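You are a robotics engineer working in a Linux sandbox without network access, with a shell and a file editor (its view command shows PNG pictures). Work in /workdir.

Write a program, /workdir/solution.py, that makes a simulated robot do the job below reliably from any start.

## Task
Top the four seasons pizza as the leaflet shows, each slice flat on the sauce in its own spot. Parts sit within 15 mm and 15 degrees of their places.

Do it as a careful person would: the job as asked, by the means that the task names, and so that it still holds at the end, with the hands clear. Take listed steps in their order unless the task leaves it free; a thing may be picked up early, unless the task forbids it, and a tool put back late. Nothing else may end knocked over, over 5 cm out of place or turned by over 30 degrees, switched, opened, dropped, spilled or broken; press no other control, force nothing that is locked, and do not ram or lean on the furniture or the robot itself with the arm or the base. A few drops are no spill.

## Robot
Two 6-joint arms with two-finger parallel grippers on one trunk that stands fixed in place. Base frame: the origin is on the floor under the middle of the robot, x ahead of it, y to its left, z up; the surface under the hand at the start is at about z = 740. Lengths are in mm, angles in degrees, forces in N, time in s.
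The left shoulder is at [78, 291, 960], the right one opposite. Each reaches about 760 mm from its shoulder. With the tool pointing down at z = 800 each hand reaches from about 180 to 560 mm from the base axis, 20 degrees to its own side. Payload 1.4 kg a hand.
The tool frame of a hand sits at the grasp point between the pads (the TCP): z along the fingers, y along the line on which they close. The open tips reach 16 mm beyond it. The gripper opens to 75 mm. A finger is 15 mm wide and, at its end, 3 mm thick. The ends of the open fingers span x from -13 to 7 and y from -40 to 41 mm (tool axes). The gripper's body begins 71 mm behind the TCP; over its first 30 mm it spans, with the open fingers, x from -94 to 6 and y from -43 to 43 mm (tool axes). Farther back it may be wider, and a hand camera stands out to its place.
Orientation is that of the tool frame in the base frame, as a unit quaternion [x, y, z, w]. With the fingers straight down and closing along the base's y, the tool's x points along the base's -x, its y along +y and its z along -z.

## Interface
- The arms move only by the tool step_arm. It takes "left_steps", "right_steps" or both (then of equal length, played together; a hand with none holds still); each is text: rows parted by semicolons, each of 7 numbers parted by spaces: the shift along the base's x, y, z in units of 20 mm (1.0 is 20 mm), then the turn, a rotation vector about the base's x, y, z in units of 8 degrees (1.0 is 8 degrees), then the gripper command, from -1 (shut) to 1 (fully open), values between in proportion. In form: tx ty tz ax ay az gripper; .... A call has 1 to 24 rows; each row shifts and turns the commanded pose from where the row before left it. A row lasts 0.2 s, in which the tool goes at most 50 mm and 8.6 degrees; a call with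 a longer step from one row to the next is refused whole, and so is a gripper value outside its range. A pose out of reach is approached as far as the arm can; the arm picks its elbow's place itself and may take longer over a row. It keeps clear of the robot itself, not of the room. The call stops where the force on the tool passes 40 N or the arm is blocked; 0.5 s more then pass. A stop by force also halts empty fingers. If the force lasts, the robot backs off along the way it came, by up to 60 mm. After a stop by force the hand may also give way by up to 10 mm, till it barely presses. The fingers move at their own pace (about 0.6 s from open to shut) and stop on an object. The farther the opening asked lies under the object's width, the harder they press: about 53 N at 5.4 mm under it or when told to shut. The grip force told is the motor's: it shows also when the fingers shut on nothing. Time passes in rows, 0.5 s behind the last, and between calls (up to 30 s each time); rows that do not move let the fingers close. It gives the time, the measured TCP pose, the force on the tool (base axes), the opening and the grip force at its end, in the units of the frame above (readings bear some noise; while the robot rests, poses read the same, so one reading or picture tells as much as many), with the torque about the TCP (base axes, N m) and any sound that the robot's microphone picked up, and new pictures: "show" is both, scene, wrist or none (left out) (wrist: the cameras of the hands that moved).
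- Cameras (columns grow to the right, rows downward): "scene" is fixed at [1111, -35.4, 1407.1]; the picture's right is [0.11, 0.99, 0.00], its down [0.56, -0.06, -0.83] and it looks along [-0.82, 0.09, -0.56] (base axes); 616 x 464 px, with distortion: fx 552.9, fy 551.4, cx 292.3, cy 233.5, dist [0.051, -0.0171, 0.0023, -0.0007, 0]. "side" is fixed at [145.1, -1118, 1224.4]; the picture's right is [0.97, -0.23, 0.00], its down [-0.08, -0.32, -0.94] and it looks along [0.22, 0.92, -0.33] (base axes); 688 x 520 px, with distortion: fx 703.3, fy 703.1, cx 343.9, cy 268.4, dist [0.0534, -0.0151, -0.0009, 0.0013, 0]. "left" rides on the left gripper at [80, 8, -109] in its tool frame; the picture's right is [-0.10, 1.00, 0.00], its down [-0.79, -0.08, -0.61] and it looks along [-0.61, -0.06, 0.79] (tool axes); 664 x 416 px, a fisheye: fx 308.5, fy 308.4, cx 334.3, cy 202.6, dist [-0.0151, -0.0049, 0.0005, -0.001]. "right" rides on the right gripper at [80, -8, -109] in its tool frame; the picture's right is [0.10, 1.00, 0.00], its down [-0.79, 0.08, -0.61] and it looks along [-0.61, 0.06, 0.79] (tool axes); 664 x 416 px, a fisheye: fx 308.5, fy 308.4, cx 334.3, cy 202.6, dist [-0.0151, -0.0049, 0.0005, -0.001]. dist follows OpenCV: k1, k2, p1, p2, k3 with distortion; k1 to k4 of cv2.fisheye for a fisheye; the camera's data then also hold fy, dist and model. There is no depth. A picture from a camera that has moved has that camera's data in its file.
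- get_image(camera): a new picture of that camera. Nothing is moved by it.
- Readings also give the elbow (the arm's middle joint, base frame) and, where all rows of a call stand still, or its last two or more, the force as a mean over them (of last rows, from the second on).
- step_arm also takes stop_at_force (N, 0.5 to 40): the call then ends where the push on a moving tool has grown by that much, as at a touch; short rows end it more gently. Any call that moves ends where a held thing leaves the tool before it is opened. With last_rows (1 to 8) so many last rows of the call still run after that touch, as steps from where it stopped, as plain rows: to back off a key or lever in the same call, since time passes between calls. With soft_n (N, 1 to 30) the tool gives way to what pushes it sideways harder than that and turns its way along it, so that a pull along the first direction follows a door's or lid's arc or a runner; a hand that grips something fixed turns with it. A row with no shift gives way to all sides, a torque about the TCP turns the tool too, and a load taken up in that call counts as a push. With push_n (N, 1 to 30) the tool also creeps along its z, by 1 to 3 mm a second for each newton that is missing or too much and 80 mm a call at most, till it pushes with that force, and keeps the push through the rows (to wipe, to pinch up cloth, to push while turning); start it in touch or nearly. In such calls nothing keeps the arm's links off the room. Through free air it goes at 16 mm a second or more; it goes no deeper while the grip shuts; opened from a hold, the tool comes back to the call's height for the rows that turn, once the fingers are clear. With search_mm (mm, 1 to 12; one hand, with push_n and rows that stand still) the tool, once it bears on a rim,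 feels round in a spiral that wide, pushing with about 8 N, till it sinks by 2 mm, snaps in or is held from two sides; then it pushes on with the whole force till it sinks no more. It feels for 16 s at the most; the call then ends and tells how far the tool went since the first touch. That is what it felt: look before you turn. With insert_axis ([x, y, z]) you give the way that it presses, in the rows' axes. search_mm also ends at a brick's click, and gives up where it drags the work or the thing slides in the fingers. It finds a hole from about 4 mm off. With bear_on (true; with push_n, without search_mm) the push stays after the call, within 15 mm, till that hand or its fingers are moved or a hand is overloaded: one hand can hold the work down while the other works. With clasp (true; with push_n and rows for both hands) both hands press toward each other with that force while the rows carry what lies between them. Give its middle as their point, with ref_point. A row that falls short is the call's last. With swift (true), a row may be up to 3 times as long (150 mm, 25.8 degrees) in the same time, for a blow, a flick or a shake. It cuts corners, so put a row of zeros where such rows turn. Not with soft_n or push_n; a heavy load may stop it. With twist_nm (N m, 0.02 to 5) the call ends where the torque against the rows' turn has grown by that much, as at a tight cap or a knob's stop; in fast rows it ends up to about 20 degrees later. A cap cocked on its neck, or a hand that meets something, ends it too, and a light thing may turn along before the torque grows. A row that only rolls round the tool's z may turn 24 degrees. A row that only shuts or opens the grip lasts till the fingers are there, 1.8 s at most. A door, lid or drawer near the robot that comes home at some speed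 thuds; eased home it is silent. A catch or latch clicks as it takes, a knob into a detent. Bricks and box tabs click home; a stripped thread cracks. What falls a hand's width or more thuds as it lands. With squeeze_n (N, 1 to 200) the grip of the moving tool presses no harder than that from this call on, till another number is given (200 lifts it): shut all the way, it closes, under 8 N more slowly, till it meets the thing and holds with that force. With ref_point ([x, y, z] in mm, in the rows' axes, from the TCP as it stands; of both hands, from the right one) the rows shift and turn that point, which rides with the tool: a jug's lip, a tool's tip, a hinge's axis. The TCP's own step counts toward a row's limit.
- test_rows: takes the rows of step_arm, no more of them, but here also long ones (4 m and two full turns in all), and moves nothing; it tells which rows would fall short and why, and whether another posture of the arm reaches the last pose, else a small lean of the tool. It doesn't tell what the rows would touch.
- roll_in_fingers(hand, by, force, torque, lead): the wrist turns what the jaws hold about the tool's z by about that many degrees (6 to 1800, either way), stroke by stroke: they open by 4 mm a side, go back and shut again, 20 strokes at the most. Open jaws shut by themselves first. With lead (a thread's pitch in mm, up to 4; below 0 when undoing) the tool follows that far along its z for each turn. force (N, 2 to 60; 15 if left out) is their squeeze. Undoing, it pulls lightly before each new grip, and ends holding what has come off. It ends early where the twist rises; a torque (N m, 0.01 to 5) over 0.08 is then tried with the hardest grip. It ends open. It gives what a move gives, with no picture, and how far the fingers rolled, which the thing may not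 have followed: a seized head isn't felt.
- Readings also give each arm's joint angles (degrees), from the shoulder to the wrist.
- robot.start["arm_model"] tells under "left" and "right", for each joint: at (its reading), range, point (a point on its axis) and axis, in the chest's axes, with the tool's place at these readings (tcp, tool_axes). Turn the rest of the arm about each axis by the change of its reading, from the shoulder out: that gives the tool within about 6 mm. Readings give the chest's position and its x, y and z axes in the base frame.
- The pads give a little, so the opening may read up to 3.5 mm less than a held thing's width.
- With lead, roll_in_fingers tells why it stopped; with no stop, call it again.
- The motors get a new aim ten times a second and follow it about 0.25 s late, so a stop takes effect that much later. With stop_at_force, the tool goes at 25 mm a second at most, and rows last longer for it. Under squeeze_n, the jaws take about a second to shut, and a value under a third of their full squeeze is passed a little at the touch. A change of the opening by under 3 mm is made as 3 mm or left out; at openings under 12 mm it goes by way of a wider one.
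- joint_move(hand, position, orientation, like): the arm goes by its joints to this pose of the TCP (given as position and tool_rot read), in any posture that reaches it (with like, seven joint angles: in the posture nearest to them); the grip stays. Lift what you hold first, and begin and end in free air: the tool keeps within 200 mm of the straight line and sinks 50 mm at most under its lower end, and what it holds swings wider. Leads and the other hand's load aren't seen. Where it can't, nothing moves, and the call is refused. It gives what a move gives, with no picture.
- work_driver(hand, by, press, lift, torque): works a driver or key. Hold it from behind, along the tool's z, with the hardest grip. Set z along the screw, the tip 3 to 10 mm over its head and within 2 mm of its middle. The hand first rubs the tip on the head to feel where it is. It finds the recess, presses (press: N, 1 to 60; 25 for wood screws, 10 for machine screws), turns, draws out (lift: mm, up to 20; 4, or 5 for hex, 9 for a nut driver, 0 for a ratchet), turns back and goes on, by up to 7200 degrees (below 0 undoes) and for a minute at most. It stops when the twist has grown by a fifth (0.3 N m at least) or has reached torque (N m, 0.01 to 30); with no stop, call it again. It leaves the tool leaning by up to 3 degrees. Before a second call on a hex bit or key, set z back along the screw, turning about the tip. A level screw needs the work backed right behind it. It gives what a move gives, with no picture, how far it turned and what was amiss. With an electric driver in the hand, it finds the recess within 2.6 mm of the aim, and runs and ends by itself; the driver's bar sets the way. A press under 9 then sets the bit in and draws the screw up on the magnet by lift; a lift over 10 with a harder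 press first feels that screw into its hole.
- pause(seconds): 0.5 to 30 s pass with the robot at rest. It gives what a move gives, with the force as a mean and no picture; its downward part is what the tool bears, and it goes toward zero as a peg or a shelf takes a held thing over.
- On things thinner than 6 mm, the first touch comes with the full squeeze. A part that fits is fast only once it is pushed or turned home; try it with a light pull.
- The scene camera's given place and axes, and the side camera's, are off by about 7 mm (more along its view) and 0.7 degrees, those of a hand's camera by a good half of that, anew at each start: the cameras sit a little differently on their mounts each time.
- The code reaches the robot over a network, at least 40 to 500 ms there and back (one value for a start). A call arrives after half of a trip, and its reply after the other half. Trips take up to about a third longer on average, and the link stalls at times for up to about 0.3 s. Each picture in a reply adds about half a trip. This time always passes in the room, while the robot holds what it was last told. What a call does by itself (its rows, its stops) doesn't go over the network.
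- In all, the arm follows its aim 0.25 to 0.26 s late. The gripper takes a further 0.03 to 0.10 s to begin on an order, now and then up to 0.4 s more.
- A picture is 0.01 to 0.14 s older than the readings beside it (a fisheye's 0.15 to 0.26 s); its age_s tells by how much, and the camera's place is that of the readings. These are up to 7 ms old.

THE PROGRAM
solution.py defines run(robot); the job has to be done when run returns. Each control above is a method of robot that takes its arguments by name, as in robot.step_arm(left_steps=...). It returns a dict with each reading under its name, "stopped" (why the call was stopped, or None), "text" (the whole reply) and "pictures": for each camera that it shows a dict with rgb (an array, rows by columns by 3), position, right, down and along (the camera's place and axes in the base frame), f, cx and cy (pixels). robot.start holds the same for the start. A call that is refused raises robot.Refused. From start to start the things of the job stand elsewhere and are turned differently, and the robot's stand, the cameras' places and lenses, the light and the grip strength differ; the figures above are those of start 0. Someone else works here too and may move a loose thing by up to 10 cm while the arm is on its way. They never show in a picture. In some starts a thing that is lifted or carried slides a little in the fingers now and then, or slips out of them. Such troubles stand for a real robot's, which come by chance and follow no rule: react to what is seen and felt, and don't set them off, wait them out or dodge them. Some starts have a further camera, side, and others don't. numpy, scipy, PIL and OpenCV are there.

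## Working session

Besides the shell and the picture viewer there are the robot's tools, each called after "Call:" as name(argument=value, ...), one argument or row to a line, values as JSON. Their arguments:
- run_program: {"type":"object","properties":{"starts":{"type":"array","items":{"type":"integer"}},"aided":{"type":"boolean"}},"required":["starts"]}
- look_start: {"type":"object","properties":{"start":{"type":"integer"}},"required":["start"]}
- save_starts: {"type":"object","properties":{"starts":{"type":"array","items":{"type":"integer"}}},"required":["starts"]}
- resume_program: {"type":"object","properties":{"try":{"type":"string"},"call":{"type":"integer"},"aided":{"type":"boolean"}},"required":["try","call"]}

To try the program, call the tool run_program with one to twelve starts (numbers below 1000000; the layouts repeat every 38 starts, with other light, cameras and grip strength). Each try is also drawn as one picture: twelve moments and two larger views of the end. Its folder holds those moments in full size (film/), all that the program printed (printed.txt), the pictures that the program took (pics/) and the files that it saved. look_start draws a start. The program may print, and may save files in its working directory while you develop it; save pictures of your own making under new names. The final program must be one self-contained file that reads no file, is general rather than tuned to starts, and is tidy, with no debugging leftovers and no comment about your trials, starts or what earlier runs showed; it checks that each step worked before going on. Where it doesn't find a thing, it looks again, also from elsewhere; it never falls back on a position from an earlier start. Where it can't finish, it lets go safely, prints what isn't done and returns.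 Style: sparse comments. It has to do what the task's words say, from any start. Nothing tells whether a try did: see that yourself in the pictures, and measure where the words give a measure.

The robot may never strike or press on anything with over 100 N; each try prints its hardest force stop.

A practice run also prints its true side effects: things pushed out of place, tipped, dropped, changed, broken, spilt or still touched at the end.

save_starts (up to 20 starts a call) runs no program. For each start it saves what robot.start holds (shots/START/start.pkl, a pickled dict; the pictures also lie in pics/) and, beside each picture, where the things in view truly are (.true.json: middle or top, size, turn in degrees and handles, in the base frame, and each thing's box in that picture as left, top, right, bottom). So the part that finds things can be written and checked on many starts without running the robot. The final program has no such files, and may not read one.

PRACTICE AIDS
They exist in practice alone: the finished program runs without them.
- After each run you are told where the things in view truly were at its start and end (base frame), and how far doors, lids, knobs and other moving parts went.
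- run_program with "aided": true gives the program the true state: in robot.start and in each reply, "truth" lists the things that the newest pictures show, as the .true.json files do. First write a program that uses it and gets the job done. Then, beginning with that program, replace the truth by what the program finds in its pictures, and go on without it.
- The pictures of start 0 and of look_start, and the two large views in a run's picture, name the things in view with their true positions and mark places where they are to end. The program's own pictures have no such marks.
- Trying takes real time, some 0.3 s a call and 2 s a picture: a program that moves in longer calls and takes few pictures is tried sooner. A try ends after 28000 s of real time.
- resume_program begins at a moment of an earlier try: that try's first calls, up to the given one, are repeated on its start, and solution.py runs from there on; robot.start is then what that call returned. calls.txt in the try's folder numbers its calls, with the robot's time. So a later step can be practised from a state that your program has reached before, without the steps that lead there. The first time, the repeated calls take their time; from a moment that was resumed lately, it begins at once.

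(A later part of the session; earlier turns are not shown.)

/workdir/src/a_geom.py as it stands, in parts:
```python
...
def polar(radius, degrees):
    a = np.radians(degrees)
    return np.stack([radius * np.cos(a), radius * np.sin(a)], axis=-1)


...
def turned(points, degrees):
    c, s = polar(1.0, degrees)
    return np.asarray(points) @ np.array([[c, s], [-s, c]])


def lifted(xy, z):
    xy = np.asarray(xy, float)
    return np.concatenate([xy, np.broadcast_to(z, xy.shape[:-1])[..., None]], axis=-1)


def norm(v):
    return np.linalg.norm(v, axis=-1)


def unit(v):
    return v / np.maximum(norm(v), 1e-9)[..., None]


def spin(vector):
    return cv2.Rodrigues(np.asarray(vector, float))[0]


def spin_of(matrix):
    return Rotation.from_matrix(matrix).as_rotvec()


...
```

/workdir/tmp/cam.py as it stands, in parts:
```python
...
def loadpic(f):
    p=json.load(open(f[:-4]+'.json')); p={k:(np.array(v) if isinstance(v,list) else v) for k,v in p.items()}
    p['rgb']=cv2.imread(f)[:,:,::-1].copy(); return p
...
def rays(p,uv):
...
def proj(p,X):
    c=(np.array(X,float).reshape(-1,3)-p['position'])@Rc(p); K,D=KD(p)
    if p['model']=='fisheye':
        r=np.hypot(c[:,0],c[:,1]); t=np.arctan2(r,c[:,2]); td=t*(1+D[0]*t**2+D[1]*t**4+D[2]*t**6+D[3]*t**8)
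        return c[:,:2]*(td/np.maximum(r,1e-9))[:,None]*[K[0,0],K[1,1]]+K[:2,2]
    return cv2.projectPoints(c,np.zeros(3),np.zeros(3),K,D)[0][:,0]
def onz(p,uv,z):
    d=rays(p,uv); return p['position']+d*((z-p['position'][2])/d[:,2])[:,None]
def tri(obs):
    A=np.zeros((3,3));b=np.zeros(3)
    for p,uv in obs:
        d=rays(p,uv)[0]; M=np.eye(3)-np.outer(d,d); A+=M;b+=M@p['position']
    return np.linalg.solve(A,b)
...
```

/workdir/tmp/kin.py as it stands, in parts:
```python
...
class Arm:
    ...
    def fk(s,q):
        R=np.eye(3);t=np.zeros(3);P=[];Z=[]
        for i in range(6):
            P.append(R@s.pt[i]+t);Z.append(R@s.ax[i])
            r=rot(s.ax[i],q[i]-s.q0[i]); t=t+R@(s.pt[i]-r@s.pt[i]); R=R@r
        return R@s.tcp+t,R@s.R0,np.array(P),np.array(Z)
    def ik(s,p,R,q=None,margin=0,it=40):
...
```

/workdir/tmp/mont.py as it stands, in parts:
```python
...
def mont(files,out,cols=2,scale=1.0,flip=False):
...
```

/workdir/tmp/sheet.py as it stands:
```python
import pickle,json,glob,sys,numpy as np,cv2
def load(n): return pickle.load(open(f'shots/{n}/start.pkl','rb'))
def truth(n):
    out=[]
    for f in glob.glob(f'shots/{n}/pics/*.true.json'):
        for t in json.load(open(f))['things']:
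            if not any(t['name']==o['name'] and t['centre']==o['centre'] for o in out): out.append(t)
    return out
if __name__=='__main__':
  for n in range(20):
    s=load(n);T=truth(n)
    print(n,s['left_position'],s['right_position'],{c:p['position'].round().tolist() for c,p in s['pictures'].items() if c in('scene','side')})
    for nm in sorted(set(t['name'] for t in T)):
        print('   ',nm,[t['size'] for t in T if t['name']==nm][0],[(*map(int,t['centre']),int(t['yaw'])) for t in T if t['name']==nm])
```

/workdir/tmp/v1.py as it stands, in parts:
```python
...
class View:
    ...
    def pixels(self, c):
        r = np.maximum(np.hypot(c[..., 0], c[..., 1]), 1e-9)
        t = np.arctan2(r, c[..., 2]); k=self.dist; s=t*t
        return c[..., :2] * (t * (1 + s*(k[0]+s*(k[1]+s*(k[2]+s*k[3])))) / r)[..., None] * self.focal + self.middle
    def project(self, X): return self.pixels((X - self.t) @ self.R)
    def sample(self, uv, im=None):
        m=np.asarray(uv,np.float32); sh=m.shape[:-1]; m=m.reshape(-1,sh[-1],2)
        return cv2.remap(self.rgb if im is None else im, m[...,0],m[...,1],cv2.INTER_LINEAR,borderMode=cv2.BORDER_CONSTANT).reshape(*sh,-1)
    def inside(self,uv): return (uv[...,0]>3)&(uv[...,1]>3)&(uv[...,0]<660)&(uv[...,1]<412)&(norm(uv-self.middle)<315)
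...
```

View /workdir/tmp/a.png

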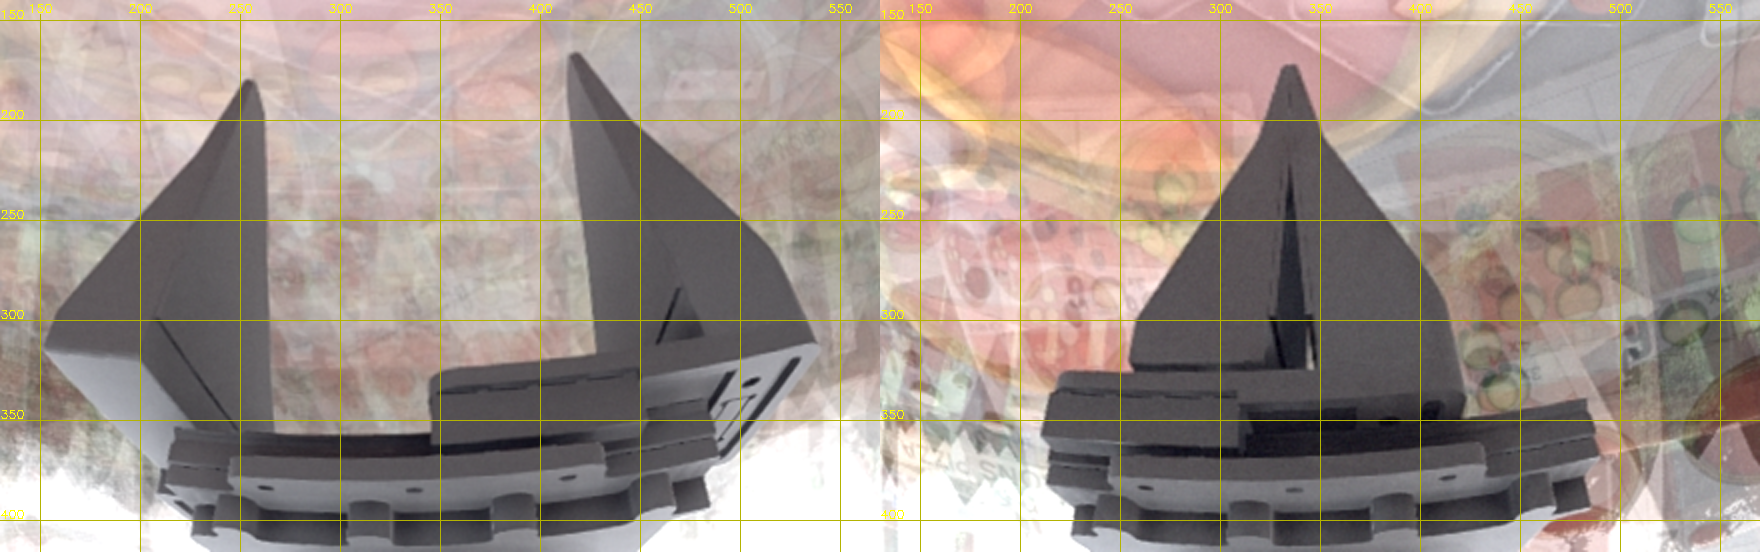

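```bash
cd /workdir; cat > tmp/fing.py <<'E'
import sys,pickle; sys.path.insert(0,'tmp')
from v1 import *; import cam; from sheet import load
np.set_printoptions(linewidth=200,suppress=True)
def toolpic(r,h):
    p=dict(r['pictures'][h]); R=Rotation.from_quat(r[h+'_tool_rot']).as_matrix()
    for k in('right','down','along'): p[k]=R.T@p[k]
    p['position']=R.T@(p['position']-r[h+'_position']); return p
L=pickle.load(open('runs/006_start5/log.pkl','rb')); p=toolpic(L[3],'left')
for s,pts in((-1,[((251.5,180),(331.5,172.5)),((229,217),(320,208)),((158,297),(259,296)),((153,313),(255,322))]),(1,[((420,167),(339,172.5)),((446,199),(351,208)),((515,262),(411,285)),((539,312),(423,340))])):
    for a,b in pts:
        q=dict(p); q['position']=p['position']-[0,s*37.5,0]; X=cam.tri([(q,a),(p,b)]); print(s,X.round(1),(cam.proj(q,X)-a).round(1))
    q=dict(p); q['position']=p['position']-[0,s*37.5,0]
    for a in ([(257,180),(262,196),(266,355)] if s<0 else [(414,168),(413,180),(428,316)]):
        d=cam.rays(q,a)[0]; print('  inner',(q['position']-d*(q['position'][1]+0.8)/d[1]).round(1))
E
python3 tmp/fing.py
```

```text
-1 [ 7.  -0.5  7.9] [[ 0.1 -0. ]]
-1 [  7.   -4.7 -17.7] [[-0.1 -1.1]]
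-1 [  7.5 -21.6 -58.4] [[-0.1 -2. ]]
-1 [  5.2 -22.6 -64.9] [[-0.   1.2]]
  inner [ 1.7 -0.8 15.9]
  inner [-8.7 -0.8 16.5]
  inner [-54.9  -0.8 -49.3]
1 [5.4 2.8 9.7] [[-0.1 -0.2]]
1 [  6.8   7.1 -17.7] [[0.  0.7]]
1 [  3.4  23.9 -52.1] [[0.7 3.9]]
1 [  4.1  24.1 -72.6] [[0.4 2.2]]
  inner [ 7.  -0.8  6.5]
  inner [ 0.1 -0.8  7.2]
  inner [-35.4  -0.8 -43.4]
```

```bash
cd /workdir; cat > tmp/fing2.py <<'E'
import sys,pickle; sys.path.insert(0,'tmp')
from v1 import *; from sheet import load
from scipy.sparse import lil_matrix
np.set_printoptions(linewidth=200,suppress=True)
def toolview(r,h):
    v=View(r['pictures'][h]); sg=1 if h=='left' else -1
    R=Rotation.from_quat(r[h+'_tool_rot']).as_matrix(); v.R=R.T@v.R; v.t=R.T@(v.t-r[h+'_position']); v.w=r[h+'_width']; return v
groups=[]
for n in(0,5,14):
    L=pickle.load(open(f'runs/006_start{n}/log.pkl','rb'))
    for h in('left','right'): groups.append((n,h,[toolview(r,h) for r in L if h in r.get('pictures',{})][:14]))
for n in range(40):
    if n not in(0,5,14):
        for h in('left','right'): groups.append((n,h,[toolview(load(n),h)]))
for h in('left','right'):
    vs=[v for g in groups if g[1]==h for v in g[2]]; R=Rotation.from_matrix([v.R for v in vs]).mean().as_matrix(); t=np.mean([v.t for v in vs],0); print(h,t,R.T.round(4))
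    for v in vs: v.R=R; v.t=t
G0=np.array([6,1.7,12, 6.5,5.9,-15, 6,20,-50, -4,12, -45,-45.])
def segs(G,w):
    V0,V1,V2=G[:3],G[3:6],G[6:9]; V3=V0*[1,0,1]; V4=np.array([G[9],0,G[10]]); V5=np.array([G[11],0,G[12]]); X=[];T=[]
    S=[(V3,V0,.4,.6,3),(V0,V1,.08,.92,12),(V1,V2,.08,.85,10)]+([(V4,V3,.3,.7,3),(V5,V4,.3,.95,12)] if w>45 else [])
    for s in(1,-1):
        for a,b,lo,hi,k in S:
            f=np.linspace(lo,hi,k)[:,None]; X.append((a+f*(b-a)+[0,w/2,0])*[1,s,1]); T.append(np.tile(unit(b-a)*[1,s,1]*s,(k,1)))
    return np.vstack(X),np.vstack(T)
def pr(v,X,m): return v.pixels((X-v.t-m[:3])@(v.R@spin(np.radians(m[3:]))))
def meas(v,m,G,reach):
    X,T=segs(G,v.w); uv=pr(v,X,m); t=unit(pr(v,X+T*.1,m)-uv); n=np.c_[t[:,1],-t[:,0]]
    s=np.arange(-reach-2,reach+2.01,.5); c=v.sample(uv[:,None]+s[:,None]*n[:,None]); g=(c[:,4:]-c[:,:-4]).sum(-1)/3; s=s[2:-2]
    w=g/(1+(c[:,:-4].mean(-1)/90)**4)
    k=np.clip(w.argmax(1),1,len(s)-2); i=np.arange(len(k))
    for _ in range(2): k=np.clip(k+(g[i,k+1]>g[i,k])-1*(g[i,k-1]>np.maximum(g[i,k],g[i,k+1])),1,len(s)-2)
    a,b,e=g[i,k-1],g[i,k],g[i,k+1]; off=s[k]+.25*np.clip((a-e)/np.minimum(a-2*b+e,-1e-6),-2,2)
    return uv+off[:,None]*n,n,np.clip(b/15,0,1)
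def coarse(v,G):
    X,T=segs(G,v.w); best=(-1e9,)
    for z in(-8,0,8):
      m=np.r_[v.R[:,2]*z,0,0,0]
      for a in np.arange(-16,17,1.5):
        for b in np.arange(-16,17,1.5):
            mm=m+np.r_[v.R[:,0]*a+v.R[:,1]*b,0,0,0]; uv=pr(v,X,mm)
            if a==-16 and b==-16: t=unit(pr(v,X+T*.1,mm)-uv); n=np.c_[t[:,1],-t[:,0]]
            c=v.sample(np.stack([uv+4*n,uv-4*n])).mean(-1); sc=np.clip(np.log((c[0]+5)/(c[1]+5)),-.3,.4).sum()
            if sc>best[0]: best=(sc,mm)
    return best[1]
M=np.array([coarse(g[2][0],G0) for g in groups]); G=G0.copy(); PR=np.array([6,6,6,1.5,1.5,1.5])
for it,reach in enumerate((8,5,3,3,2,2)):
    E=[[meas(v,m,G,reach) for v in g[2]] for g,m in zip(groups,M)]
    def rg(i,m,G): return np.concatenate([w*((pr(v,segs(G,v.w)[0],m)-e)*n).sum(1) for v,(e,n,w) in zip(groups[i][2],E[i])])/.5
    for inner in range(3):
        H=np.diag(1/np.array([5,5,5,5,5,5,5,5,.01,5,5,5,.01])**2); b=H@(G-G0); keep=[]
        for i,m in enumerate(M):
            r=rg(i,m,G); w=1/(1+(r/reach)**2); Jm=np.array([(rg(i,m+d*1e-3,G)-r)*1e3 for d in np.eye(6)]).T; Jg=np.array([(rg(i,m,G+d*1e-3)-r)*1e3 for d in np.eye(13)]).T
            A=np.linalg.inv(Jm.T*w@Jm+np.diag(1/PR**2)); B=Jm.T*w@Jg; c=Jm.T*w@r+m/PR**2
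            H+=Jg.T*w@Jg-B.T@A@B; b+=Jg.T*w@r-B.T@A@c; keep.append((A,B,c,r))
        dG=-np.linalg.solve(H,b)*(it>0); G=G+dG; M=M-[A@(c+B@dG) for A,B,c,r in keep]
    print(it,G.round(2),np.median([np.median(abs(k[3]))*.5 for k in keep]).round(2))
print('mean',M.mean(0).round(2),'std',M.std(0).round(2)); print(np.corrcoef(M.T).round(2))
for g,m,k in list(zip(groups,M,keep))[:8]: print(g[:2],m.round(1),np.median(abs(k[3])*.5).round(2))
print('worst',sorted([(round(float(np.median(abs(k[3])*.5)),2),g[0],g[1]) for g,k in zip(groups,keep)])[-5:])
pickle.dump(({g[:2]:m for g,m in zip(groups,M)},G),open('tmp/mounts.pkl','wb'))
E
time python3 tmp/fing2.py
```

```text
left [  80.1664554     7.84716952 -109.00167608] [[-0.0975  0.9952 -0.0001]
 [-0.7868 -0.0772 -0.6123]
 [-0.6094 -0.0596  0.7906]]
right [  80.05483246   -7.79324831 -109.53858347] [[ 0.0974  0.9952  0.0001]
 [-0.7869  0.077  -0.6123]
 [-0.6094  0.0595  0.7907]]
0 [  6.    1.7  12.    6.5   5.9 -15.    6.   20.  -50.   -4.   12.  -45.  -45. ] 0.78
1 [  7.24   2.03  11.98   8.49   6.23 -16.04   8.61  20.34 -50.    -5.17  15.72 -48.06 -45.  ] 0.17
2 [  7.4    2.01  13.24   8.48   6.21 -14.85   8.71  20.69 -50.    -5.25  16.53 -48.28 -45.  ] 0.14
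3 [  7.43   2.02  13.29   8.51   6.21 -14.79   8.72  20.73 -50.    -5.26  16.61 -48.25 -45.  ] 0.13
4 [  7.39   2.05  13.39   8.51   6.19 -14.71   8.71  20.76 -50.    -5.29  16.62 -48.22 -45.  ] 0.12
5 [  7.39   2.05  13.35   8.5    6.19 -14.73   8.71  20.74 -50.    -5.3   16.58 -48.2  -45.  ] 0.12
mean [-0.03 -0.24 -0.15 -0.01  0.2   0.01] std [3.2  2.74 3.55 0.25 0.29 0.28]
[[ 1.   -0.04 -0.62 -0.05  0.1  -0.11]
 [-0.04  1.   -0.01 -0.06  0.06 -0.06]
 [-0.62 -0.01  1.    0.05  0.01  0.1 ]
 [-0.05 -0.06  0.05  1.    0.1   0.08]
 [ 0.1   0.06  0.01  0.1   1.   -0.05]
 [-0.11 -0.06  0.1   0.08 -0.05  1.  ]]
(0, 'left') [-3.3 -0.8  0.8  0.4  0.3 -0.1] 0.27
(0, 'right') [-4.6  7.1 -0.4  0.2  0.3  0.3] 0.29
(5, 'left') [ 1.6 -1.4  1.8  0.3  0.3  0. ] 0.22
(5, 'right') [-3.1  0.5  0.2  0.  -0.3 -0.4] 0.22
(14, 'left') [ 3.1  0.6 -1.7  0.1  0.4  0.5] 0.21
(14, 'right') [ 2.8 -1.2 -0.9 -0.1 -0.  -0.4] 0.24
(1, 'left') [-3.9  3.4  2.1  0.4  0.4  0.3] 0.19
(1, 'right') [-4.5  3.2  0.3  0.   0.3 -0. ] 0.09
worst [(0.22, 5, 'left'), (0.22, 5, 'right'), (0.24, 14, 'right'), (0.27, 0, 'left'), (0.29, 0, 'right')]
real	0m18.541s
user	0m17.980s
sys	0m0.672s
```

```bash
cd /workdir
cat > tmp/ba2.py <<'E'
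import sys,pickle; sys.path.insert(0,'tmp')
from v1 import *; from kin import Arm
np.set_printoptions(linewidth=200,suppress=True)
MT=pickle.load(open('tmp/mounts.pkl','rb'))[0]
def gravity(A,q):
    t,R,P,Z=A.fk(q); m=[(1,(P[1]+P[2])/2,1.4),(2,(P[2]+P[3])/2,1.0),(3,P[4],.5),(4,P[5],.4),(5,t+R@[-44,0,-100],.7)]
    return np.array([sum(np.cross(c-P[j],[0,0,-9.81*w])@Z[j] for k,c,w in m if k>=j) for j in range(6)])/1000
for n in(0,5,14):
  L=pickle.load(open(f'runs/006_start{n}/log.pkl','rb')); T,obs=pickle.load(open(f'tmp/obs{n}.pkl','rb'))
  for h in('left','right'):
    A=Arm(L[0],h); O=[o for o in obs if o[1]==h and o[5]>.75]; ids=sorted({o[0] for o in O}); V={i:View(L[i]['pictures'][h]) for i in ids}
    Q={i:np.radians(L[i][h+'_joint angles'])[A.k] for i in range(len(L))}; G={i:gravity(A,Q[i]) for i in ids}
    D={i:np.sign(Q[i]-Q[max(i-1,0)]) for i in ids}; m=MT[(n,h)]
    F={i:A.fk(Q[i]) for i in ids}
    def pose(i,p):
        t,R,P,Z=F[i]; dq=np.radians(p[6:12]+p[12:18]*G[i]+p[18:24]*np.tanh(G[i]/.1)+p[24:30]*D[i]); t2,R2=A.fk(Q[i]+dq)[:2]; t2=t2+R2@p[:3]; R2=R2@spin(np.radians(p[3:6])); B=spin(np.radians(p[33:36])); R2=B@R2; t2=B@(t2-A.pt[0])+A.pt[0]+p[30:33]; M=R2@R.T
        v=V[i]; return M@(v.t-t)+t2+R2@m[:3], M@v.R@spin(np.radians(m[3:])),t2-t,spin_of(M)
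    e=1e-4
    for name,sig in(('tool',[e]*3+[3]*3+[e]*30),('tool6',[5]*3+[3]*3+[e]*30),('+offs',[5]*3+[3]*3+[1]*6+[e]*24),('+dir',[5]*3+[3]*3+[1]*6+[e]*12+[.3]*6+[e]*6),('+grav',[5]*3+[3]*3+[1]*6+[.2]*6+[e]*6+[.3]*6+[e]*6),('+base',[5]*3+[3]*3+[1]*6+[.2]*6+[e]*6+[.3]*6+[3]*3+[.5]*3)):
        S=np.r_[sig]
        def res(x):
            p=x*S; Ps={i:pose(i,p) for i in ids}; r=[]
            for i,_,j,uv,s,q in O:
                X=lifted(T[j]['centre'][:2],T[j]['foot_top_z'][1]); t,R=Ps[i][:2]; r.append(V[i].pixels((X-t)@R)-uv)
            return np.r_[np.ravel(r)/.7,x]
        f=least_squares(res,np.zeros(36),loss='soft_l1',f_scale=2,max_nfev=15); p=f.x*S; r=f.fun[:2*len(O)]*.7
        print(n,h[0],name,'%.2f %.2f'%(r.std(),np.median(abs(r))),*([p[:3].round(1),p[3:6].round(1),'off',p[6:12].round(1),'g',p[13:17].round(2),'dir',(p[24:30]).round(2)] if name in('tool6','+grav') else []))
    print('   tcp err',np.mean([pose(i,p)[2] for i in ids],0).round(1),np.std([pose(i,p)[2] for i in ids],0).round(1))
E
time python3 tmp/ba2.py
```

```text
0 l tool 4.56 2.52
0 l tool6 4.18 2.40 [-1.9  5.9  1.1] [ 3.5 -3.2 -1.3] off [-0. -0. -0. -0.  0.  0.] g [-0. -0. -0.  0.] dir [-0.  0. -0.  0. -0.  0.]
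0 l +offs 2.32 1.05
0 l +dir 2.20 1.04
0 l +grav 1.57 0.68 [-1.6  3.3 -3.7] [ 1.8  0.2 -1.6] off [ 0.5 -4.9  5.  -5.2  0.7  0.1] g [ 0.2  -0.02 -0.49  0.13] dir [ 0.03 -0.06 -0.02 -0.03 -0.09  0.02]
0 l +base 0.35 0.21
   tcp err [-1.4 -0.9  3.1] [1.4 3.6 2.6]
0 r tool 7.10 4.03
0 r tool6 6.58 4.20 [-5.8 -0.1  0.9] [ 2.2 -0.5 -5. ] off [-0. -0. -0. -0.  0. -0.] g [-0. -0. -0.  0.] dir [-0. -0. -0.  0. -0.  0.]
0 r +offs 4.41 0.77
0 r +dir 4.33 0.77
0 r +grav 4.18 0.62 [ 1.5 -2.9  2.2] [ 0.5  0.2 -3.1] off [ 1.4 -2.8  0.4 -1.3  2.1 -0.4] g [ 0.13  0.1  -0.45  0.4 ] dir [-0.06 -0.04  0.09 -0.04  0.05  0.03]
0 r +base 4.17 0.35
   tcp err [1.  2.8 3.3] [2.4 3.4 1.8]
5 l tool 3.23 1.87
5 l tool6 3.26 1.58 [-1.3 -0.4 -0.5] [ 2.3  0.4 -2.4] off [ 0.  0. -0. -0. -0. -0.] g [ 0. -0.  0.  0.] dir [-0.  0.  0. -0. -0.  0.]
5 l +offs 1.50 0.84
5 l +dir 1.34 0.61
5 l +grav 1.12 0.58 [ 0.   1.4 -4.1] [ 1.1 -0.7 -1.1] off [-0.8 -0.4 -1.6 -0.3 -2.3  0.1] g [ 0.09  0.27 -0.02  0.17] dir [-0.13  0.    0.05 -0.01 -0.04 -0.1 ]
5 l +base 0.43 0.28
   tcp err [-0.8  0.6  0.4] [1.9 1.  1.9]
5 r tool 8.42 5.56
5 r tool6 6.94 4.88 [ 9.4  7.2 -7.2] [ 0.7  1.2 -0.8] off [ 0.  0.  0.  0. -0.  0.] g [ 0.  0.  0. -0.] dir [-0.  0. -0.  0.  0. -0.]
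5 r +offs 3.27 1.62
5 r +dir 2.86 1.25
5 r +grav 1.90 0.78 [-0.7  6.2 -9.6] [ 2.7 -1.3 -1. ] off [-0.8  8.3 -6.3  5.4 -1.6  0.1] g [-0.34  0.21 -0.03 -0.02] dir [-0.29  0.03  0.05  0.05 -0.14 -0.07]
5 r +base 0.33 0.24
   tcp err [-0.4 -0.2 -1.4] [1.4 6.2 2.7]
14 l tool 2.87 1.78
14 l tool6 2.53 1.56 [ 1.4 -4.1  0.9] [-1.6  0.8 -0.6] off [-0.  0.  0.  0. -0.  0.] g [ 0.  0.  0. -0.] dir [-0. -0.  0. -0.  0. -0.]
14 l +offs 1.97 1.33
14 l +dir 1.70 1.18
14 l +grav 1.58 1.01 [-0.1 -5.2  6.5] [-1.9 -0.2  0.1] off [-0.7 -0.8 -1.5  1.2 -1.1  0.1] g [ 0.04  0.17  0.78 -0.08] dir [-0.18  0.01  0.03  0.03 -0.22 -0.14]
14 l +base 0.42 0.23
   tcp err [-0.6  1.1 -1. ] [0.8 2.8 0.9]
14 r tool 2.76 1.36
14 r tool6 2.61 1.27 [-1.7  2.1 -1.8] [ 2.7 -1.2 -4.7] off [ 0. -0. -0. -0. -0. -0.] g [-0. -0. -0.  0.] dir [-0.  0. -0.  0. -0.  0.]
14 r +offs 1.16 0.66
14 r +dir 0.77 0.50
14 r +grav 0.67 0.47 [-0.1 -1.4 -2.8] [ 0.6 -0.4 -3.7] off [ 0.8 -0.6  0.1 -0.8  1.1 -0.4] g [ 0.05  0.04 -0.34  0.12] dir [-0.09  0.15  0.08 -0.03 -0.05  0.06]
14 r +base 0.39 0.25
   tcp err [0.5 2.2 1.9] [1.6 1.3 1.2]
real	0m38.791s
user	0m38.734s
sys	0m0.184s
```

```bash
cd /workdir; python3 - <<'E'
s=open('tmp/ba2.py').read()
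i=s.index("    for name,sig in(("); j=s.index("        S=np.r_[sig]")
s=s[:i]+'''    mk=lambda tt=5,tr=3,off=1.5,g=.2,pl=e,d=.3,bt=6,br=2:[tt]*3+[tr]*3+[off]*6+[g]*6+[pl]*6+[d]*6+[bt]*3+[br]*3
    for name,sig in(('all',mk()),('no tool',mk(tt=e,tr=e)),('no tool,g',mk(tt=e,tr=e,g=e)),('no dir',mk(d=e)),('play',mk(d=e,pl=.3)),('no bt',mk(bt=e))):
'''+s[j:]
s=s.replace("loss='soft_l1',f_scale=2,max_nfev=15","loss='cauchy',f_scale=3,max_nfev=25").replace("r.std(),","r[abs(r)<4].std(),")
i=s.index("*([p[:3]"); j=s.index("    print('   tcp")
s=s[:i]+"*(['tool',p[:3].round(1),p[3:6].round(1),'off',p[6:12].round(1),'g',p[13:17].round(2),'dir',(p[24:30]).round(2),'base',p[30:33].round(1),p[33:].round(1)] if name in('all','no tool') else []),end=' | ' if name not in('all','no tool') else '\\n')\n    print()\n"
open('tmp/ba3.py','w').write(s)
E
python3 tmp/ba3.py | sed 's/  */ /g'
```

```text
0 l all 0.33 0.17 tool [-0.4 -0.2 -3.2] [ 0.3 -0.1 -1.2] off [ 0. -0.5 0.2 -3.7 -0.1 0.3] g [ 0.07 0.08 -0.01 0.04] dir [-0.11 -0.02 -0. -0.01 -0.07 -0.07] base [-12.9 1.6 -2.5] [-0.1 -0.9 -0.1]
0 l no tool 0.39 0.21 tool [-0. 0. -0.] [ 0. -0. -0.] off [ 0. -0.8 -0. -3.8 -0.3 1.4] g [0.08 0.15 0.19 0.19] dir [-0.11 -0.03 -0. -0.01 -0.09 -0.06] base [-12.9 1.6 0.6] [-0.1 -0.7 -0. ]
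0 l no tool,g 0.52 0.31 | 0 l no dir 0.65 0.36 | 0 l play 0.60 0.34 | 0 l no bt 0.79 0.35 | 
0 r all 0.45 0.24 tool [-0.9 -2.6 -4. ] [ 0.1 0. -3.1] off [ 0.3 -0.3 -0.4 -1.6 2.8 -0.9] g [ 0.07 -0.06 0.04 0.04] dir [-0.12 -0.02 0.01 -0.04 -0.06 -0.07] base [-9.9 4.6 -6.5] [ 0.2 -0.7 0.6]
0 r no tool 0.60 0.34 tool [-0. -0. -0.] [ 0. -0. 0.] off [ 0.3 -0.7 -0.2 -1.8 2.8 -4. ] g [ 0.06 -0.04 0.27 0.3 ] dir [-0.1 -0.01 0. -0.04 -0.06 -0.06] base [-8.5 5.3 -0.7] [-0. -0.2 0.6]
0 r no tool,g 0.69 0.36 | 0 r no dir 0.64 0.34 | 0 r play 0.51 0.35 | 0 r no bt 0.68 0.43 | 
5 l all 0.42 0.27 tool [-0.8 -0.5 -2.7] [ 0.3 -0.2 -1.2] off [-0.2 0.8 -0.1 -1.4 -2.7 0.3] g [ 0.04 0.07 -0. 0.09] dir [-0.09 -0.02 -0.02 -0.06 -0.08 -0.06] base [-2.9 5.5 -0. ] [ 0. -1. 0.3]
5 l no tool 0.52 0.37 tool [-0. -0. -0.] [ 0. -0. 0.] off [-0.2 1.2 -0.5 -1.7 -2.8 1.5] g [0.02 0.1 0.26 0.3 ] dir [-0.11 -0.03 -0.03 -0.07 -0.02 -0.08] base [-3.9 5.9 3.8] [-0.1 -1. 0.4]
5 l no tool,g 0.65 0.36 | 5 l no dir 0.77 0.40 | 5 l play 0.73 0.33 | 5 l no bt 0.72 0.43 | 
5 r all 0.29 0.22 tool [ 0.2 -1. -4.3] [-0.3 -0.5 -0.5] off [-0. 0.2 -0.2 4.6 -0.3 -0.2] g [0.03 0.05 0.09 0.03] dir [-0.13 0. -0. -0.02 -0.01 0.02] base [18.7 -0.2 -8. ] [ 0.3 -0.8 -0. ]
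5 r no tool 0.45 0.31 tool [-0. -0. -0.] [-0. -0. -0.] off [-0. -0.4 0.2 4. -0.5 -0.9] g [0.06 0.09 0.43 0.14] dir [-0.15 0. -0.01 -0.04 -0.04 0.06] base [20.4 -0.4 -1.4] [ 0.3 -0.4 -0.1]
5 r no tool,g 0.71 0.43 | 5 r no dir 0.53 0.35 | 5 r play 0.53 0.34 | 5 r no bt 0.84 0.62 | 
14 l all 0.42 0.25 tool [-0.8 -0.4 -1.8] [ 0.2 -0.2 -0.5] off [ 0. 0.4 -0.2 1.1 -0.1 0.1] g [0.04 0.14 0.01 0.05] dir [-0.13 -0.01 0.01 -0.01 -0.09 -0.05] base [ 6.1 2.1 -3.1] [-0.1 -1.2 -0. ]
14 l no tool 0.50 0.33 tool [-0. -0. -0.] [ 0. -0. 0.] off [ 0. 0.2 -0.4 0.7 -0.2 0.6] g [0.04 0.19 0.1 0.04] dir [-0.13 -0.01 0.02 0.01 -0.07 -0.07] base [ 6.1 1.9 -0.6] [-0.1 -1.1 -0. ]
14 l no tool,g 0.58 0.36 | 14 l no dir 0.81 0.58 | 14 l play 0.79 0.56 | 14 l no bt 0.61 0.36 | 
14 r all 0.36 0.22 tool [ 0.3 -1.6 -4.7] [ 0.2 -0.6 -3.4] off [ 0. -0.1 -0.2 -0.8 1.6 -0.9] g [ 0.05 -0.05 -0.07 0.05] dir [-0.12 0.03 0.02 0. -0.02 0.01] base [-5.8 7.4 -4. ] [-0.4 -0.4 0.1]
14 r no tool 0.51 0.33 tool [-0. 0. -0.] [-0. -0. -0.] off [ 0.1 0.3 -1. -1.1 1.4 -4.2] g [ 0.03 0.1 -0.02 0.18] dir [-0.12 0.09 0.05 -0.05 -0.04 -0.08] base [-7.2 5.8 -0.8] [-0.3 -0.8 0.2]
14 r no tool,g 0.55 0.37 | 14 r no dir 0.58 0.38 | 14 r play 0.57 0.39 | 14 r no bt 0.61 0.49 | 
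```

```bash
cd /workdir
python3 - <<'E'
s=open('tmp/ba3.py').read()
s=s.replace("(('all',mk()),('no tool',mk(tt=e,tr=e)),('no tool,g',mk(tt=e,tr=e,g=e)),('no dir',mk(d=e)),('play',mk(d=e,pl=.3)),('no bt',mk(bt=e)))","(('all',mk()),)")
s=s.replace("    print()\n","    POS.setdefault(n,{}).update({(i,h):pose(i,p)[:2] for i in ids})\n").replace("for n in(0,5,14):","POS={}\nfor n in(0,5,14):")
s=s.replace("ids=sorted({o[0] for o in O})","ids=[i for i,r in enumerate(L) if h in r.get('pictures',{})]")
s+="pickle.dump(POS,open('tmp/poses.pkl','wb'))\n"
open('tmp/ba4.py','w').write(s)
E
python3 tmp/ba4.py >/dev/null; cat > tmp/piz.py <<'E'
import sys,pickle; sys.path.insert(0,'tmp')
from v1 import *; from mont import mont
POS=pickle.load(open('tmp/poses.pkl','rb')); ims=[]
for n in(0,5,14):
    L=pickle.load(open(f'runs/006_start{n}/log.pkl','rb')); t=[t for t in L[0]['truth'] if t['name']=='pizza base'][0]; c=np.array(t['centre'][:2]); cand=[]
    for (i,h),(T,R) in POS[n].items():
        v=View(L[i]['pictures'][h]); v.t,v.R=T,R; uv=v.project(lifted(c+polar(120,np.arange(0,360,10)),765)); cand.append(((v.inside(uv)&(uv[:,1]<190)).mean()-norm(T[:2]-c)/1000,i,h,v))
    v=max(cand,key=lambda x:x[0])[3]
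    g=np.arange(-140,140,.5); G=np.stack(np.meshgrid(g,-g),-1)
    im=v.sample(v.project(lifted(turned(G,t['yaw'])+c,763)))[:,:,::-1].astype(np.uint8).copy()
    for r in(105,125): cv2.circle(im,(280,280),2*r,(255,255,0),1)
    ims.append(im)
mont(ims,'tmp/a.png',3)
E
rm tmp/a.png; python3 tmp/piz.py
```

```text
(no output)
```

View /workdir/tmp/a.png

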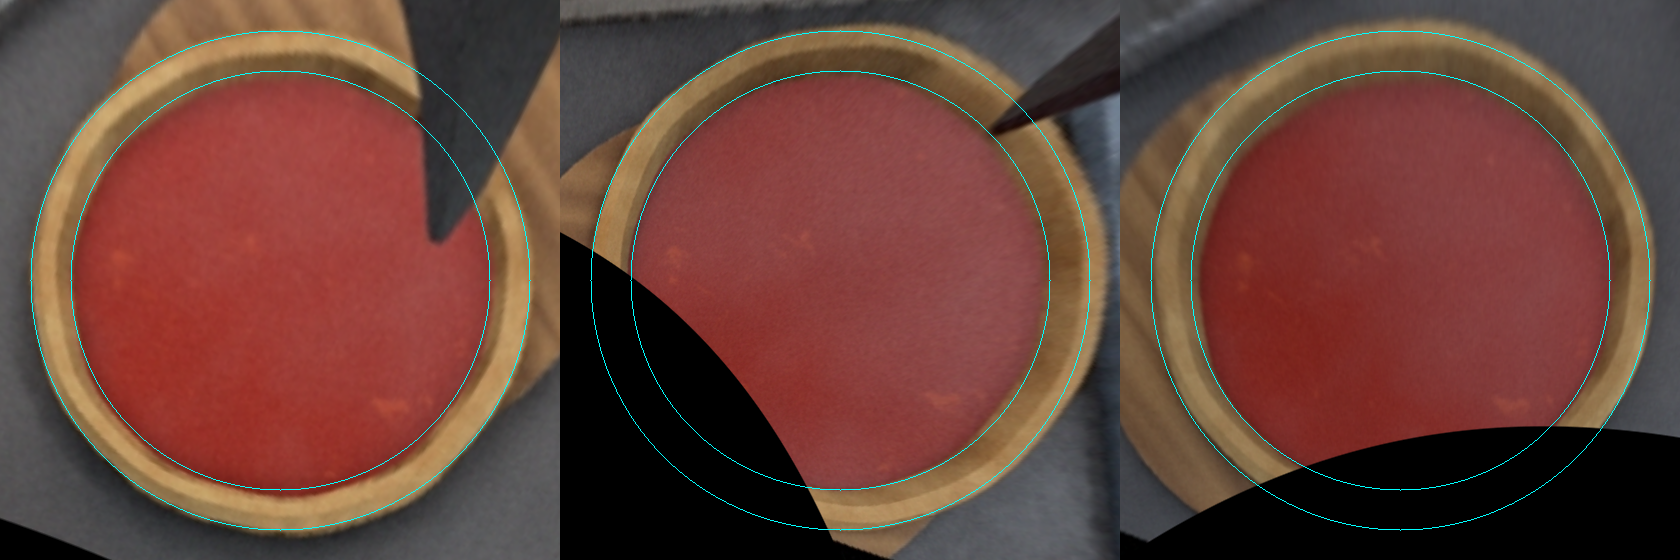

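```bash
cd /workdir; cat > tmp/piz2.py <<'E'
import sys,pickle; sys.path.insert(0,'tmp')
from v1 import *
np.set_printoptions(linewidth=200,suppress=True)
POS=pickle.load(open('tmp/poses.pkl','rb')); D={'in':[],'out':[]}
for si,n in enumerate((0,5,14)):
    L=pickle.load(open(f'runs/006_start{n}/log.pkl','rb')); t=[t for t in L[0]['truth'] if t['name']=='pizza base'][0]; c=np.array(t['centre'][:2])
    for (i,h),(T,R) in POS[n].items():
        v=View(L[i]['pictures'][h]); v.t,v.R=T,R
        a=np.arange(0,360,2.); rr=np.arange(85,150,.25); X=lifted(c+polar(rr[None],a[:,None]+t['yaw']),765.); uv=v.project(X); col=v.sample(uv)
        lum=col.mean(-1); red=(col[...,0]-col[...,1]-(col[...,1]-col[...,2])*.6)/(lum.mean(1,keepdims=True)+1); yel=(col[...,1]-col[...,2])/(lum.mean(1,keepdims=True)+1)
        for k in range(len(a)):
            if not v.inside(uv[k]).all() or norm(X[k,80]-T)>330: continue
            e=polar(1,a[k]+t['yaw']); m=(X[k,100,:2]-T[:2])@e/(T[2]-765)
            if red[k,:10].mean()<.4: continue
            j=np.argmax(red[k]<red[k,:10].mean()*.2)
            if j<25 or j>200 or yel[k,j+8:j+20].mean()<.2: continue
            lo=red[k,j+8:j+16].mean(); hi=red[k,j-24:j-14].mean(); j0=j-16+np.clip((red[k,j-16:j+8]-lo)/(hi-lo),0,1).sum()-.5
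            D['in'].append((si,a[k],m,85+.25*j0))
            j2=j+20+np.argmax(yel[k,j+20:]<.08)
            if j2>j+30 and j2<250 and abs(yel[k,j2+3:j2+9]).mean()<.12:
                g=np.convolve(lum[k,j2-16:j2+8],[-1,-1,-1,0,1,1,1],'valid'); D['out'].append((si,a[k],m,85+.25*(j2-13+g.argmax())))
pickle.dump(D,open('tmp/crust.pkl','wb'))
for k in D:
    d=np.array(D[k]); a=np.radians(d[:,1]); kn=np.array([-2.5,-1.5,-1,-.75,-.5,-.25,0,.25,.5,.75,1,1.5,2,3]); d[:,2]=np.clip(d[:,2],-2.5,3)
    B=np.array([np.interp(d[:,2],kn,e) for e in np.eye(len(kn))]).T; K=14
    F=np.concatenate([np.c_[np.cos(j*a),np.sin(j*a)] for j in range(1,K+1)],1); A=np.c_[B,F]; w=np.ones(len(d))
    for _ in range(10): x=np.linalg.lstsq(A*w[:,None],d[:,3]*w,rcond=None)[0]; r=A@x-d[:,3]; w=1/np.sqrt(1+(r/.5)**2)
    print(k,len(d),'med res',np.median(abs(r)).round(2)); print(np.c_[kn,x[:len(kn)],B.sum(0)].T.round(1)); print(x[len(kn):].reshape(-1,2).T.round(2))
E
python3 tmp/piz2.py
```

```text
in 7376 med res 0.47
[[  -2.5   -1.5   -1.    -0.8   -0.5   -0.2    0.     0.2    0.5    0.8    1.     1.5    2.     3. ]
 [ 105.1  106.3  107.2  107.8  107.9  107.1  105.6  104.7  103.5  102.6  101.6  100.    97.5   81.4]
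 [  18.   241.1  444.   337.   201.   230.8  344.4  536.7  868.8 1345.8 1385.2 1022.1  372.1   29. ]]
[[ 0.02  0.13  0.04  0.03  0.65  0.03  0.03 -0.01  0.01  0.01 -0.25  0.06  0.03  0.01]
 [ 0.11 -0.03  0.04 -0.07  0.01 -0.05 -0.    0.01  0.03  0.03  0.42  0.04  0.02 -0.  ]]
out 5276 med res 0.69
[[  -2.5   -1.5   -1.    -0.8   -0.5   -0.2    0.     0.2    0.5    0.8    1.     1.5    2.     3. ]
 [ 138.9  133.6  131.2  129.3  127.2  125.3  125.   124.6  124.4  124.4  124.6  127.   128.   122.2]
 [   4.2   93.   243.7  196.9  111.1  165.8  218.   349.   590.8  971.8 1093.7  867.3  343.4   27.3]]
[[-0.62  0.57 -0.12 -0.13  1.03 -0.29  0.36 -0.38  0.32 -0.22 -0.19 -0.   -0.11  0.08]
 [ 0.43 -0.45  0.46 -0.54  0.43 -0.31  0.15  0.03 -0.13  0.19  0.24  0.22 -0.18  0.11]]
```

```bash
cd /workdir
cat > tmp/trk.py <<'E'
import sys,pickle; sys.path.insert(0,'tmp')
from kin import *
np.set_printoptions(linewidth=200,suppress=True)
for n in(0,5,14):
  L=pickle.load(open(f'runs/006_start{n}/log.pkl','rb'))
  for h in('left','right'):
    A=Arm(L[0],h); E=[];D=[]
    for a,r in zip(L[:-1],L[1:]):
        if r['cmd'][0]!=h: continue
        q=np.radians(r[h+'_joint angles'])[A.k]; q0=np.radians(a[h+'_joint angles'])[A.k]; qc,e=A.ik(r['cmd'][1],r['cmd'][2],q)
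        E.append(np.degrees(q-qc)); D.append(np.degrees(q-q0))
    E=np.array(E);D=np.array(D); S=np.sign(D)
    print(n,h,'lag',np.median(E*S,0).round(2),'mad',np.median(abs(E*S-np.median(E*S,0)),0).round(2),'bias',np.mean(E,0).round(2))
    if n==5 and h=='left': print(np.c_[D.round(0),E.round(2)][:14])
E
python3 tmp/trk.py
```

```text
0 left lag [-0.2  -0.3  -0.25 -0.13 -0.23 -0.36] mad [0.05 0.33 0.34 0.18 0.12 0.17] bias [ 0.04  0.1  -0.19  0.11 -0.01  0.24]
0 right lag [-0.11 -0.31 -0.05 -0.17 -0.14 -0.33] mad [0.08 0.33 0.45 0.3  0.19 0.1 ] bias [ 0.07 -0.39  0.65 -0.37 -0.09  0.05]
5 left lag [-0.11 -0.19 -0.06 -0.04 -0.15 -0.24] mad [0.1  0.28 0.28 0.25 0.17 0.14] bias [ 0.04 -0.26  0.32 -0.12  0.09  0.09]
[[-59.   -18.    23.    -4.     1.   -59.     0.18  -0.49   0.42  -0.12   0.8    0.15]
 [ 23.    33.   -11.   -23.     1.    70.     0.16  -0.59   0.6   -0.08  -0.27  -0.13]
 [  6.     9.   -19.    20.    -2.   -40.    -0.02  -0.21   0.16  -0.02   0.01   0.35]
 [  3.     2.    -4.    -9.     2.    24.    -0.06   0.06  -0.08  -0.02  -0.15  -0.15]
 [ 15.    -7.    11.    -3.    -1.   -58.     0.01  -0.15   0.69  -0.41   0.14   0.58]
 [ -3.    -9.    14.   -21.    23.    83.    -0.06  -0.02   0.42  -0.39  -0.37  -0.42]
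 [-12.    -4.    12.   -14.   -41.   -90.     0.19  -0.75   0.94  -0.85   0.42   0.38]
 [ 12.     2.   -14.    22.    25.    66.    -0.27  -0.51   0.4    0.01  -0.29  -0.47]
 [-16.    -6.    11.   -14.   -17.   -55.     0.19   0.17  -0.19   0.08   0.57   0.29]
 [  6.    -2.    -1.     6.    -4.   -12.    -0.27   0.53  -0.09  -0.25   0.11   0.41]
 [ -7.    27.   -32.    24.    13.    68.     0.25  -0.17  -0.05   0.08  -0.04   0.04]
 [  1.   -34.    38.   -12.     7.     9.    -0.21   0.24  -0.24   0.28  -0.12  -0.34]
 [ 22.     2.     2.   -20.     5.   -14.    -0.04  -0.37  -0.12   0.38   0.09   0.38]
 [ -2.    -4.     6.    -4.     7.     9.     0.26  -0.2    0.07   0.3    0.01  -0.11]]
5 right lag [-0.16 -0.44 -0.25 -0.1  -0.3  -0.31] mad [0.06 0.16 0.36 0.33 0.12 0.13] bias [ 0.07 -0.04 -0.32  0.4   0.07  0.07]
14 left lag [-0.16 -0.3  -0.17 -0.14 -0.18 -0.33] mad [0.06 0.2  0.31 0.26 0.08 0.08] bias [ 0.    0.02  0.    0.09 -0.04  0.06]
14 right lag [-0.21 -0.52 -0.31 -0.09 -0.24 -0.31] mad [0.11 0.25 0.66 0.33 0.1  0.17] bias [-0.12 -0.4   0.77 -0.45 -0.   -0.18]
```

```bash
cd /workdir; cat > tmp/gap.py <<'E'
import sys; sys.path.insert(0,'tmp'); sys.path.insert(0,'src')
from sheet import *; from a_geom import *
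out=[]
for n in range(38):
    T=truth(n); M=[t for t in T if t['name']=='mushroom slice']; yaw=np.median([t['yaw'] for t in M])+90; m=np.mean([t['centre'][:2] for t in M],0); c=m+turned([0,40],yaw)
    for t in T:
        if t['name']=='tomato slice':
            p=turned(np.array(t['centre'][:2])-c,-yaw); d=abs(p)-[130,90]; sd=norm(np.maximum(d,0))+min(d.max(),0)
            o=min(norm(np.array(u['centre'][:2])-t['centre'][:2]) for u in T if u is not t and u['name'][:4] in('toma','mush'))
            if abs(sd)<30 or o<66: out.append(f"{n}:gap{abs(sd)-20:.0f}{'in' if sd<0 else 'out'}{'X' if d[0]>d[1] else 'Y'} r{np.hypot(t['centre'][0]-60,t['centre'][1]-300):.0f} nb{o-40:.0f}")
print(' | '.join(out))
E
python3 tmp/gap.py
```

```text
2:gap7inX r492 nb48 | 5:gap46inY r328 nb25 | 5:gap9inY r426 nb63 | 6:gap3inY r452 nb55 | 7:gap4inY r422 nb70 | 10:gap1outX r225 nb79 | 10:gap8outY r519 nb127 | 12:gap5inX r367 nb45 | 13:gap3outX r248 nb43 | 14:gap4outY r310 nb76 | 15:gap5inY r311 nb52 | 16:gap4inY r379 nb66 | 17:gap2outX r367 nb50 | 19:gap4outX r316 nb52 | 20:gap8inY r451 nb62 | 22:gap48inY r376 nb22 | 23:gap3outY r394 nb54 | 26:gap0outY r573 nb34 | 28:gap7inX r562 nb23 | 34:gap9inY r472 nb46 | 35:gap47inX r438 nb24 | 36:gap6outY r415 nb36 | 37:gap51inY r320 nb19 | 37:gap4outX r169 nb40
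```

```bash
cd /workdir; python3 - <<'E'
import sys; sys.path.insert(0,'tmp')
from cam import *; from mont import mont
sc=loadpic('shots/1/pics/000_side.png'); s0=loadpic('shots/0/pics/000_scene.png'); sd=loadpic('shots/0/pics/000_side.png')
print('left front top',tri([(s0,(470,186)),(sc,(442,78))]),'bottom',tri([(s0,(465,214)),(sc,(441,103))]))
print('right front top',tri([(s0,(27,205)),(sd,(213,400))]))
for z in(880,890,900): print(z,onz(s0,[(27,205),(470,186),(57,150)],z).round())
print('table',onz(s0,[(38,261),(485,236),(616,420)],740).round())
im=loadpic('shots/4/pics/000_scene.png')['rgb'][0:220,0:280]; im2=loadpic('shots/3/pics/000_scene.png')['rgb'][0:220,190:470]
mont([im[:,:,::-1],im2[:,:,::-1]],'tmp/a.png',2,2)
E
```

```text
left front top [120.15160855 454.79933482 821.04505933] bottom [126.99914247 455.21776327 756.40443684]
right front top [ 160.38961455 -440.45740118  849.05832497]
880 [[ 202. -419.  880.]
 [ 221.  404.  880.]
 [ -25. -419.  880.]]
890 [[ 220. -411.  890.]
 [ 238.  396.  890.]
 [  -4. -412.  890.]]
900 [[ 237. -404.  900.]
 [ 254.  388.  900.]
 [  18. -405.  900.]]
table [[ 183. -439.  740.]
 [ 195.  473.  740.]
 [ 655.  474.  740.]]
```

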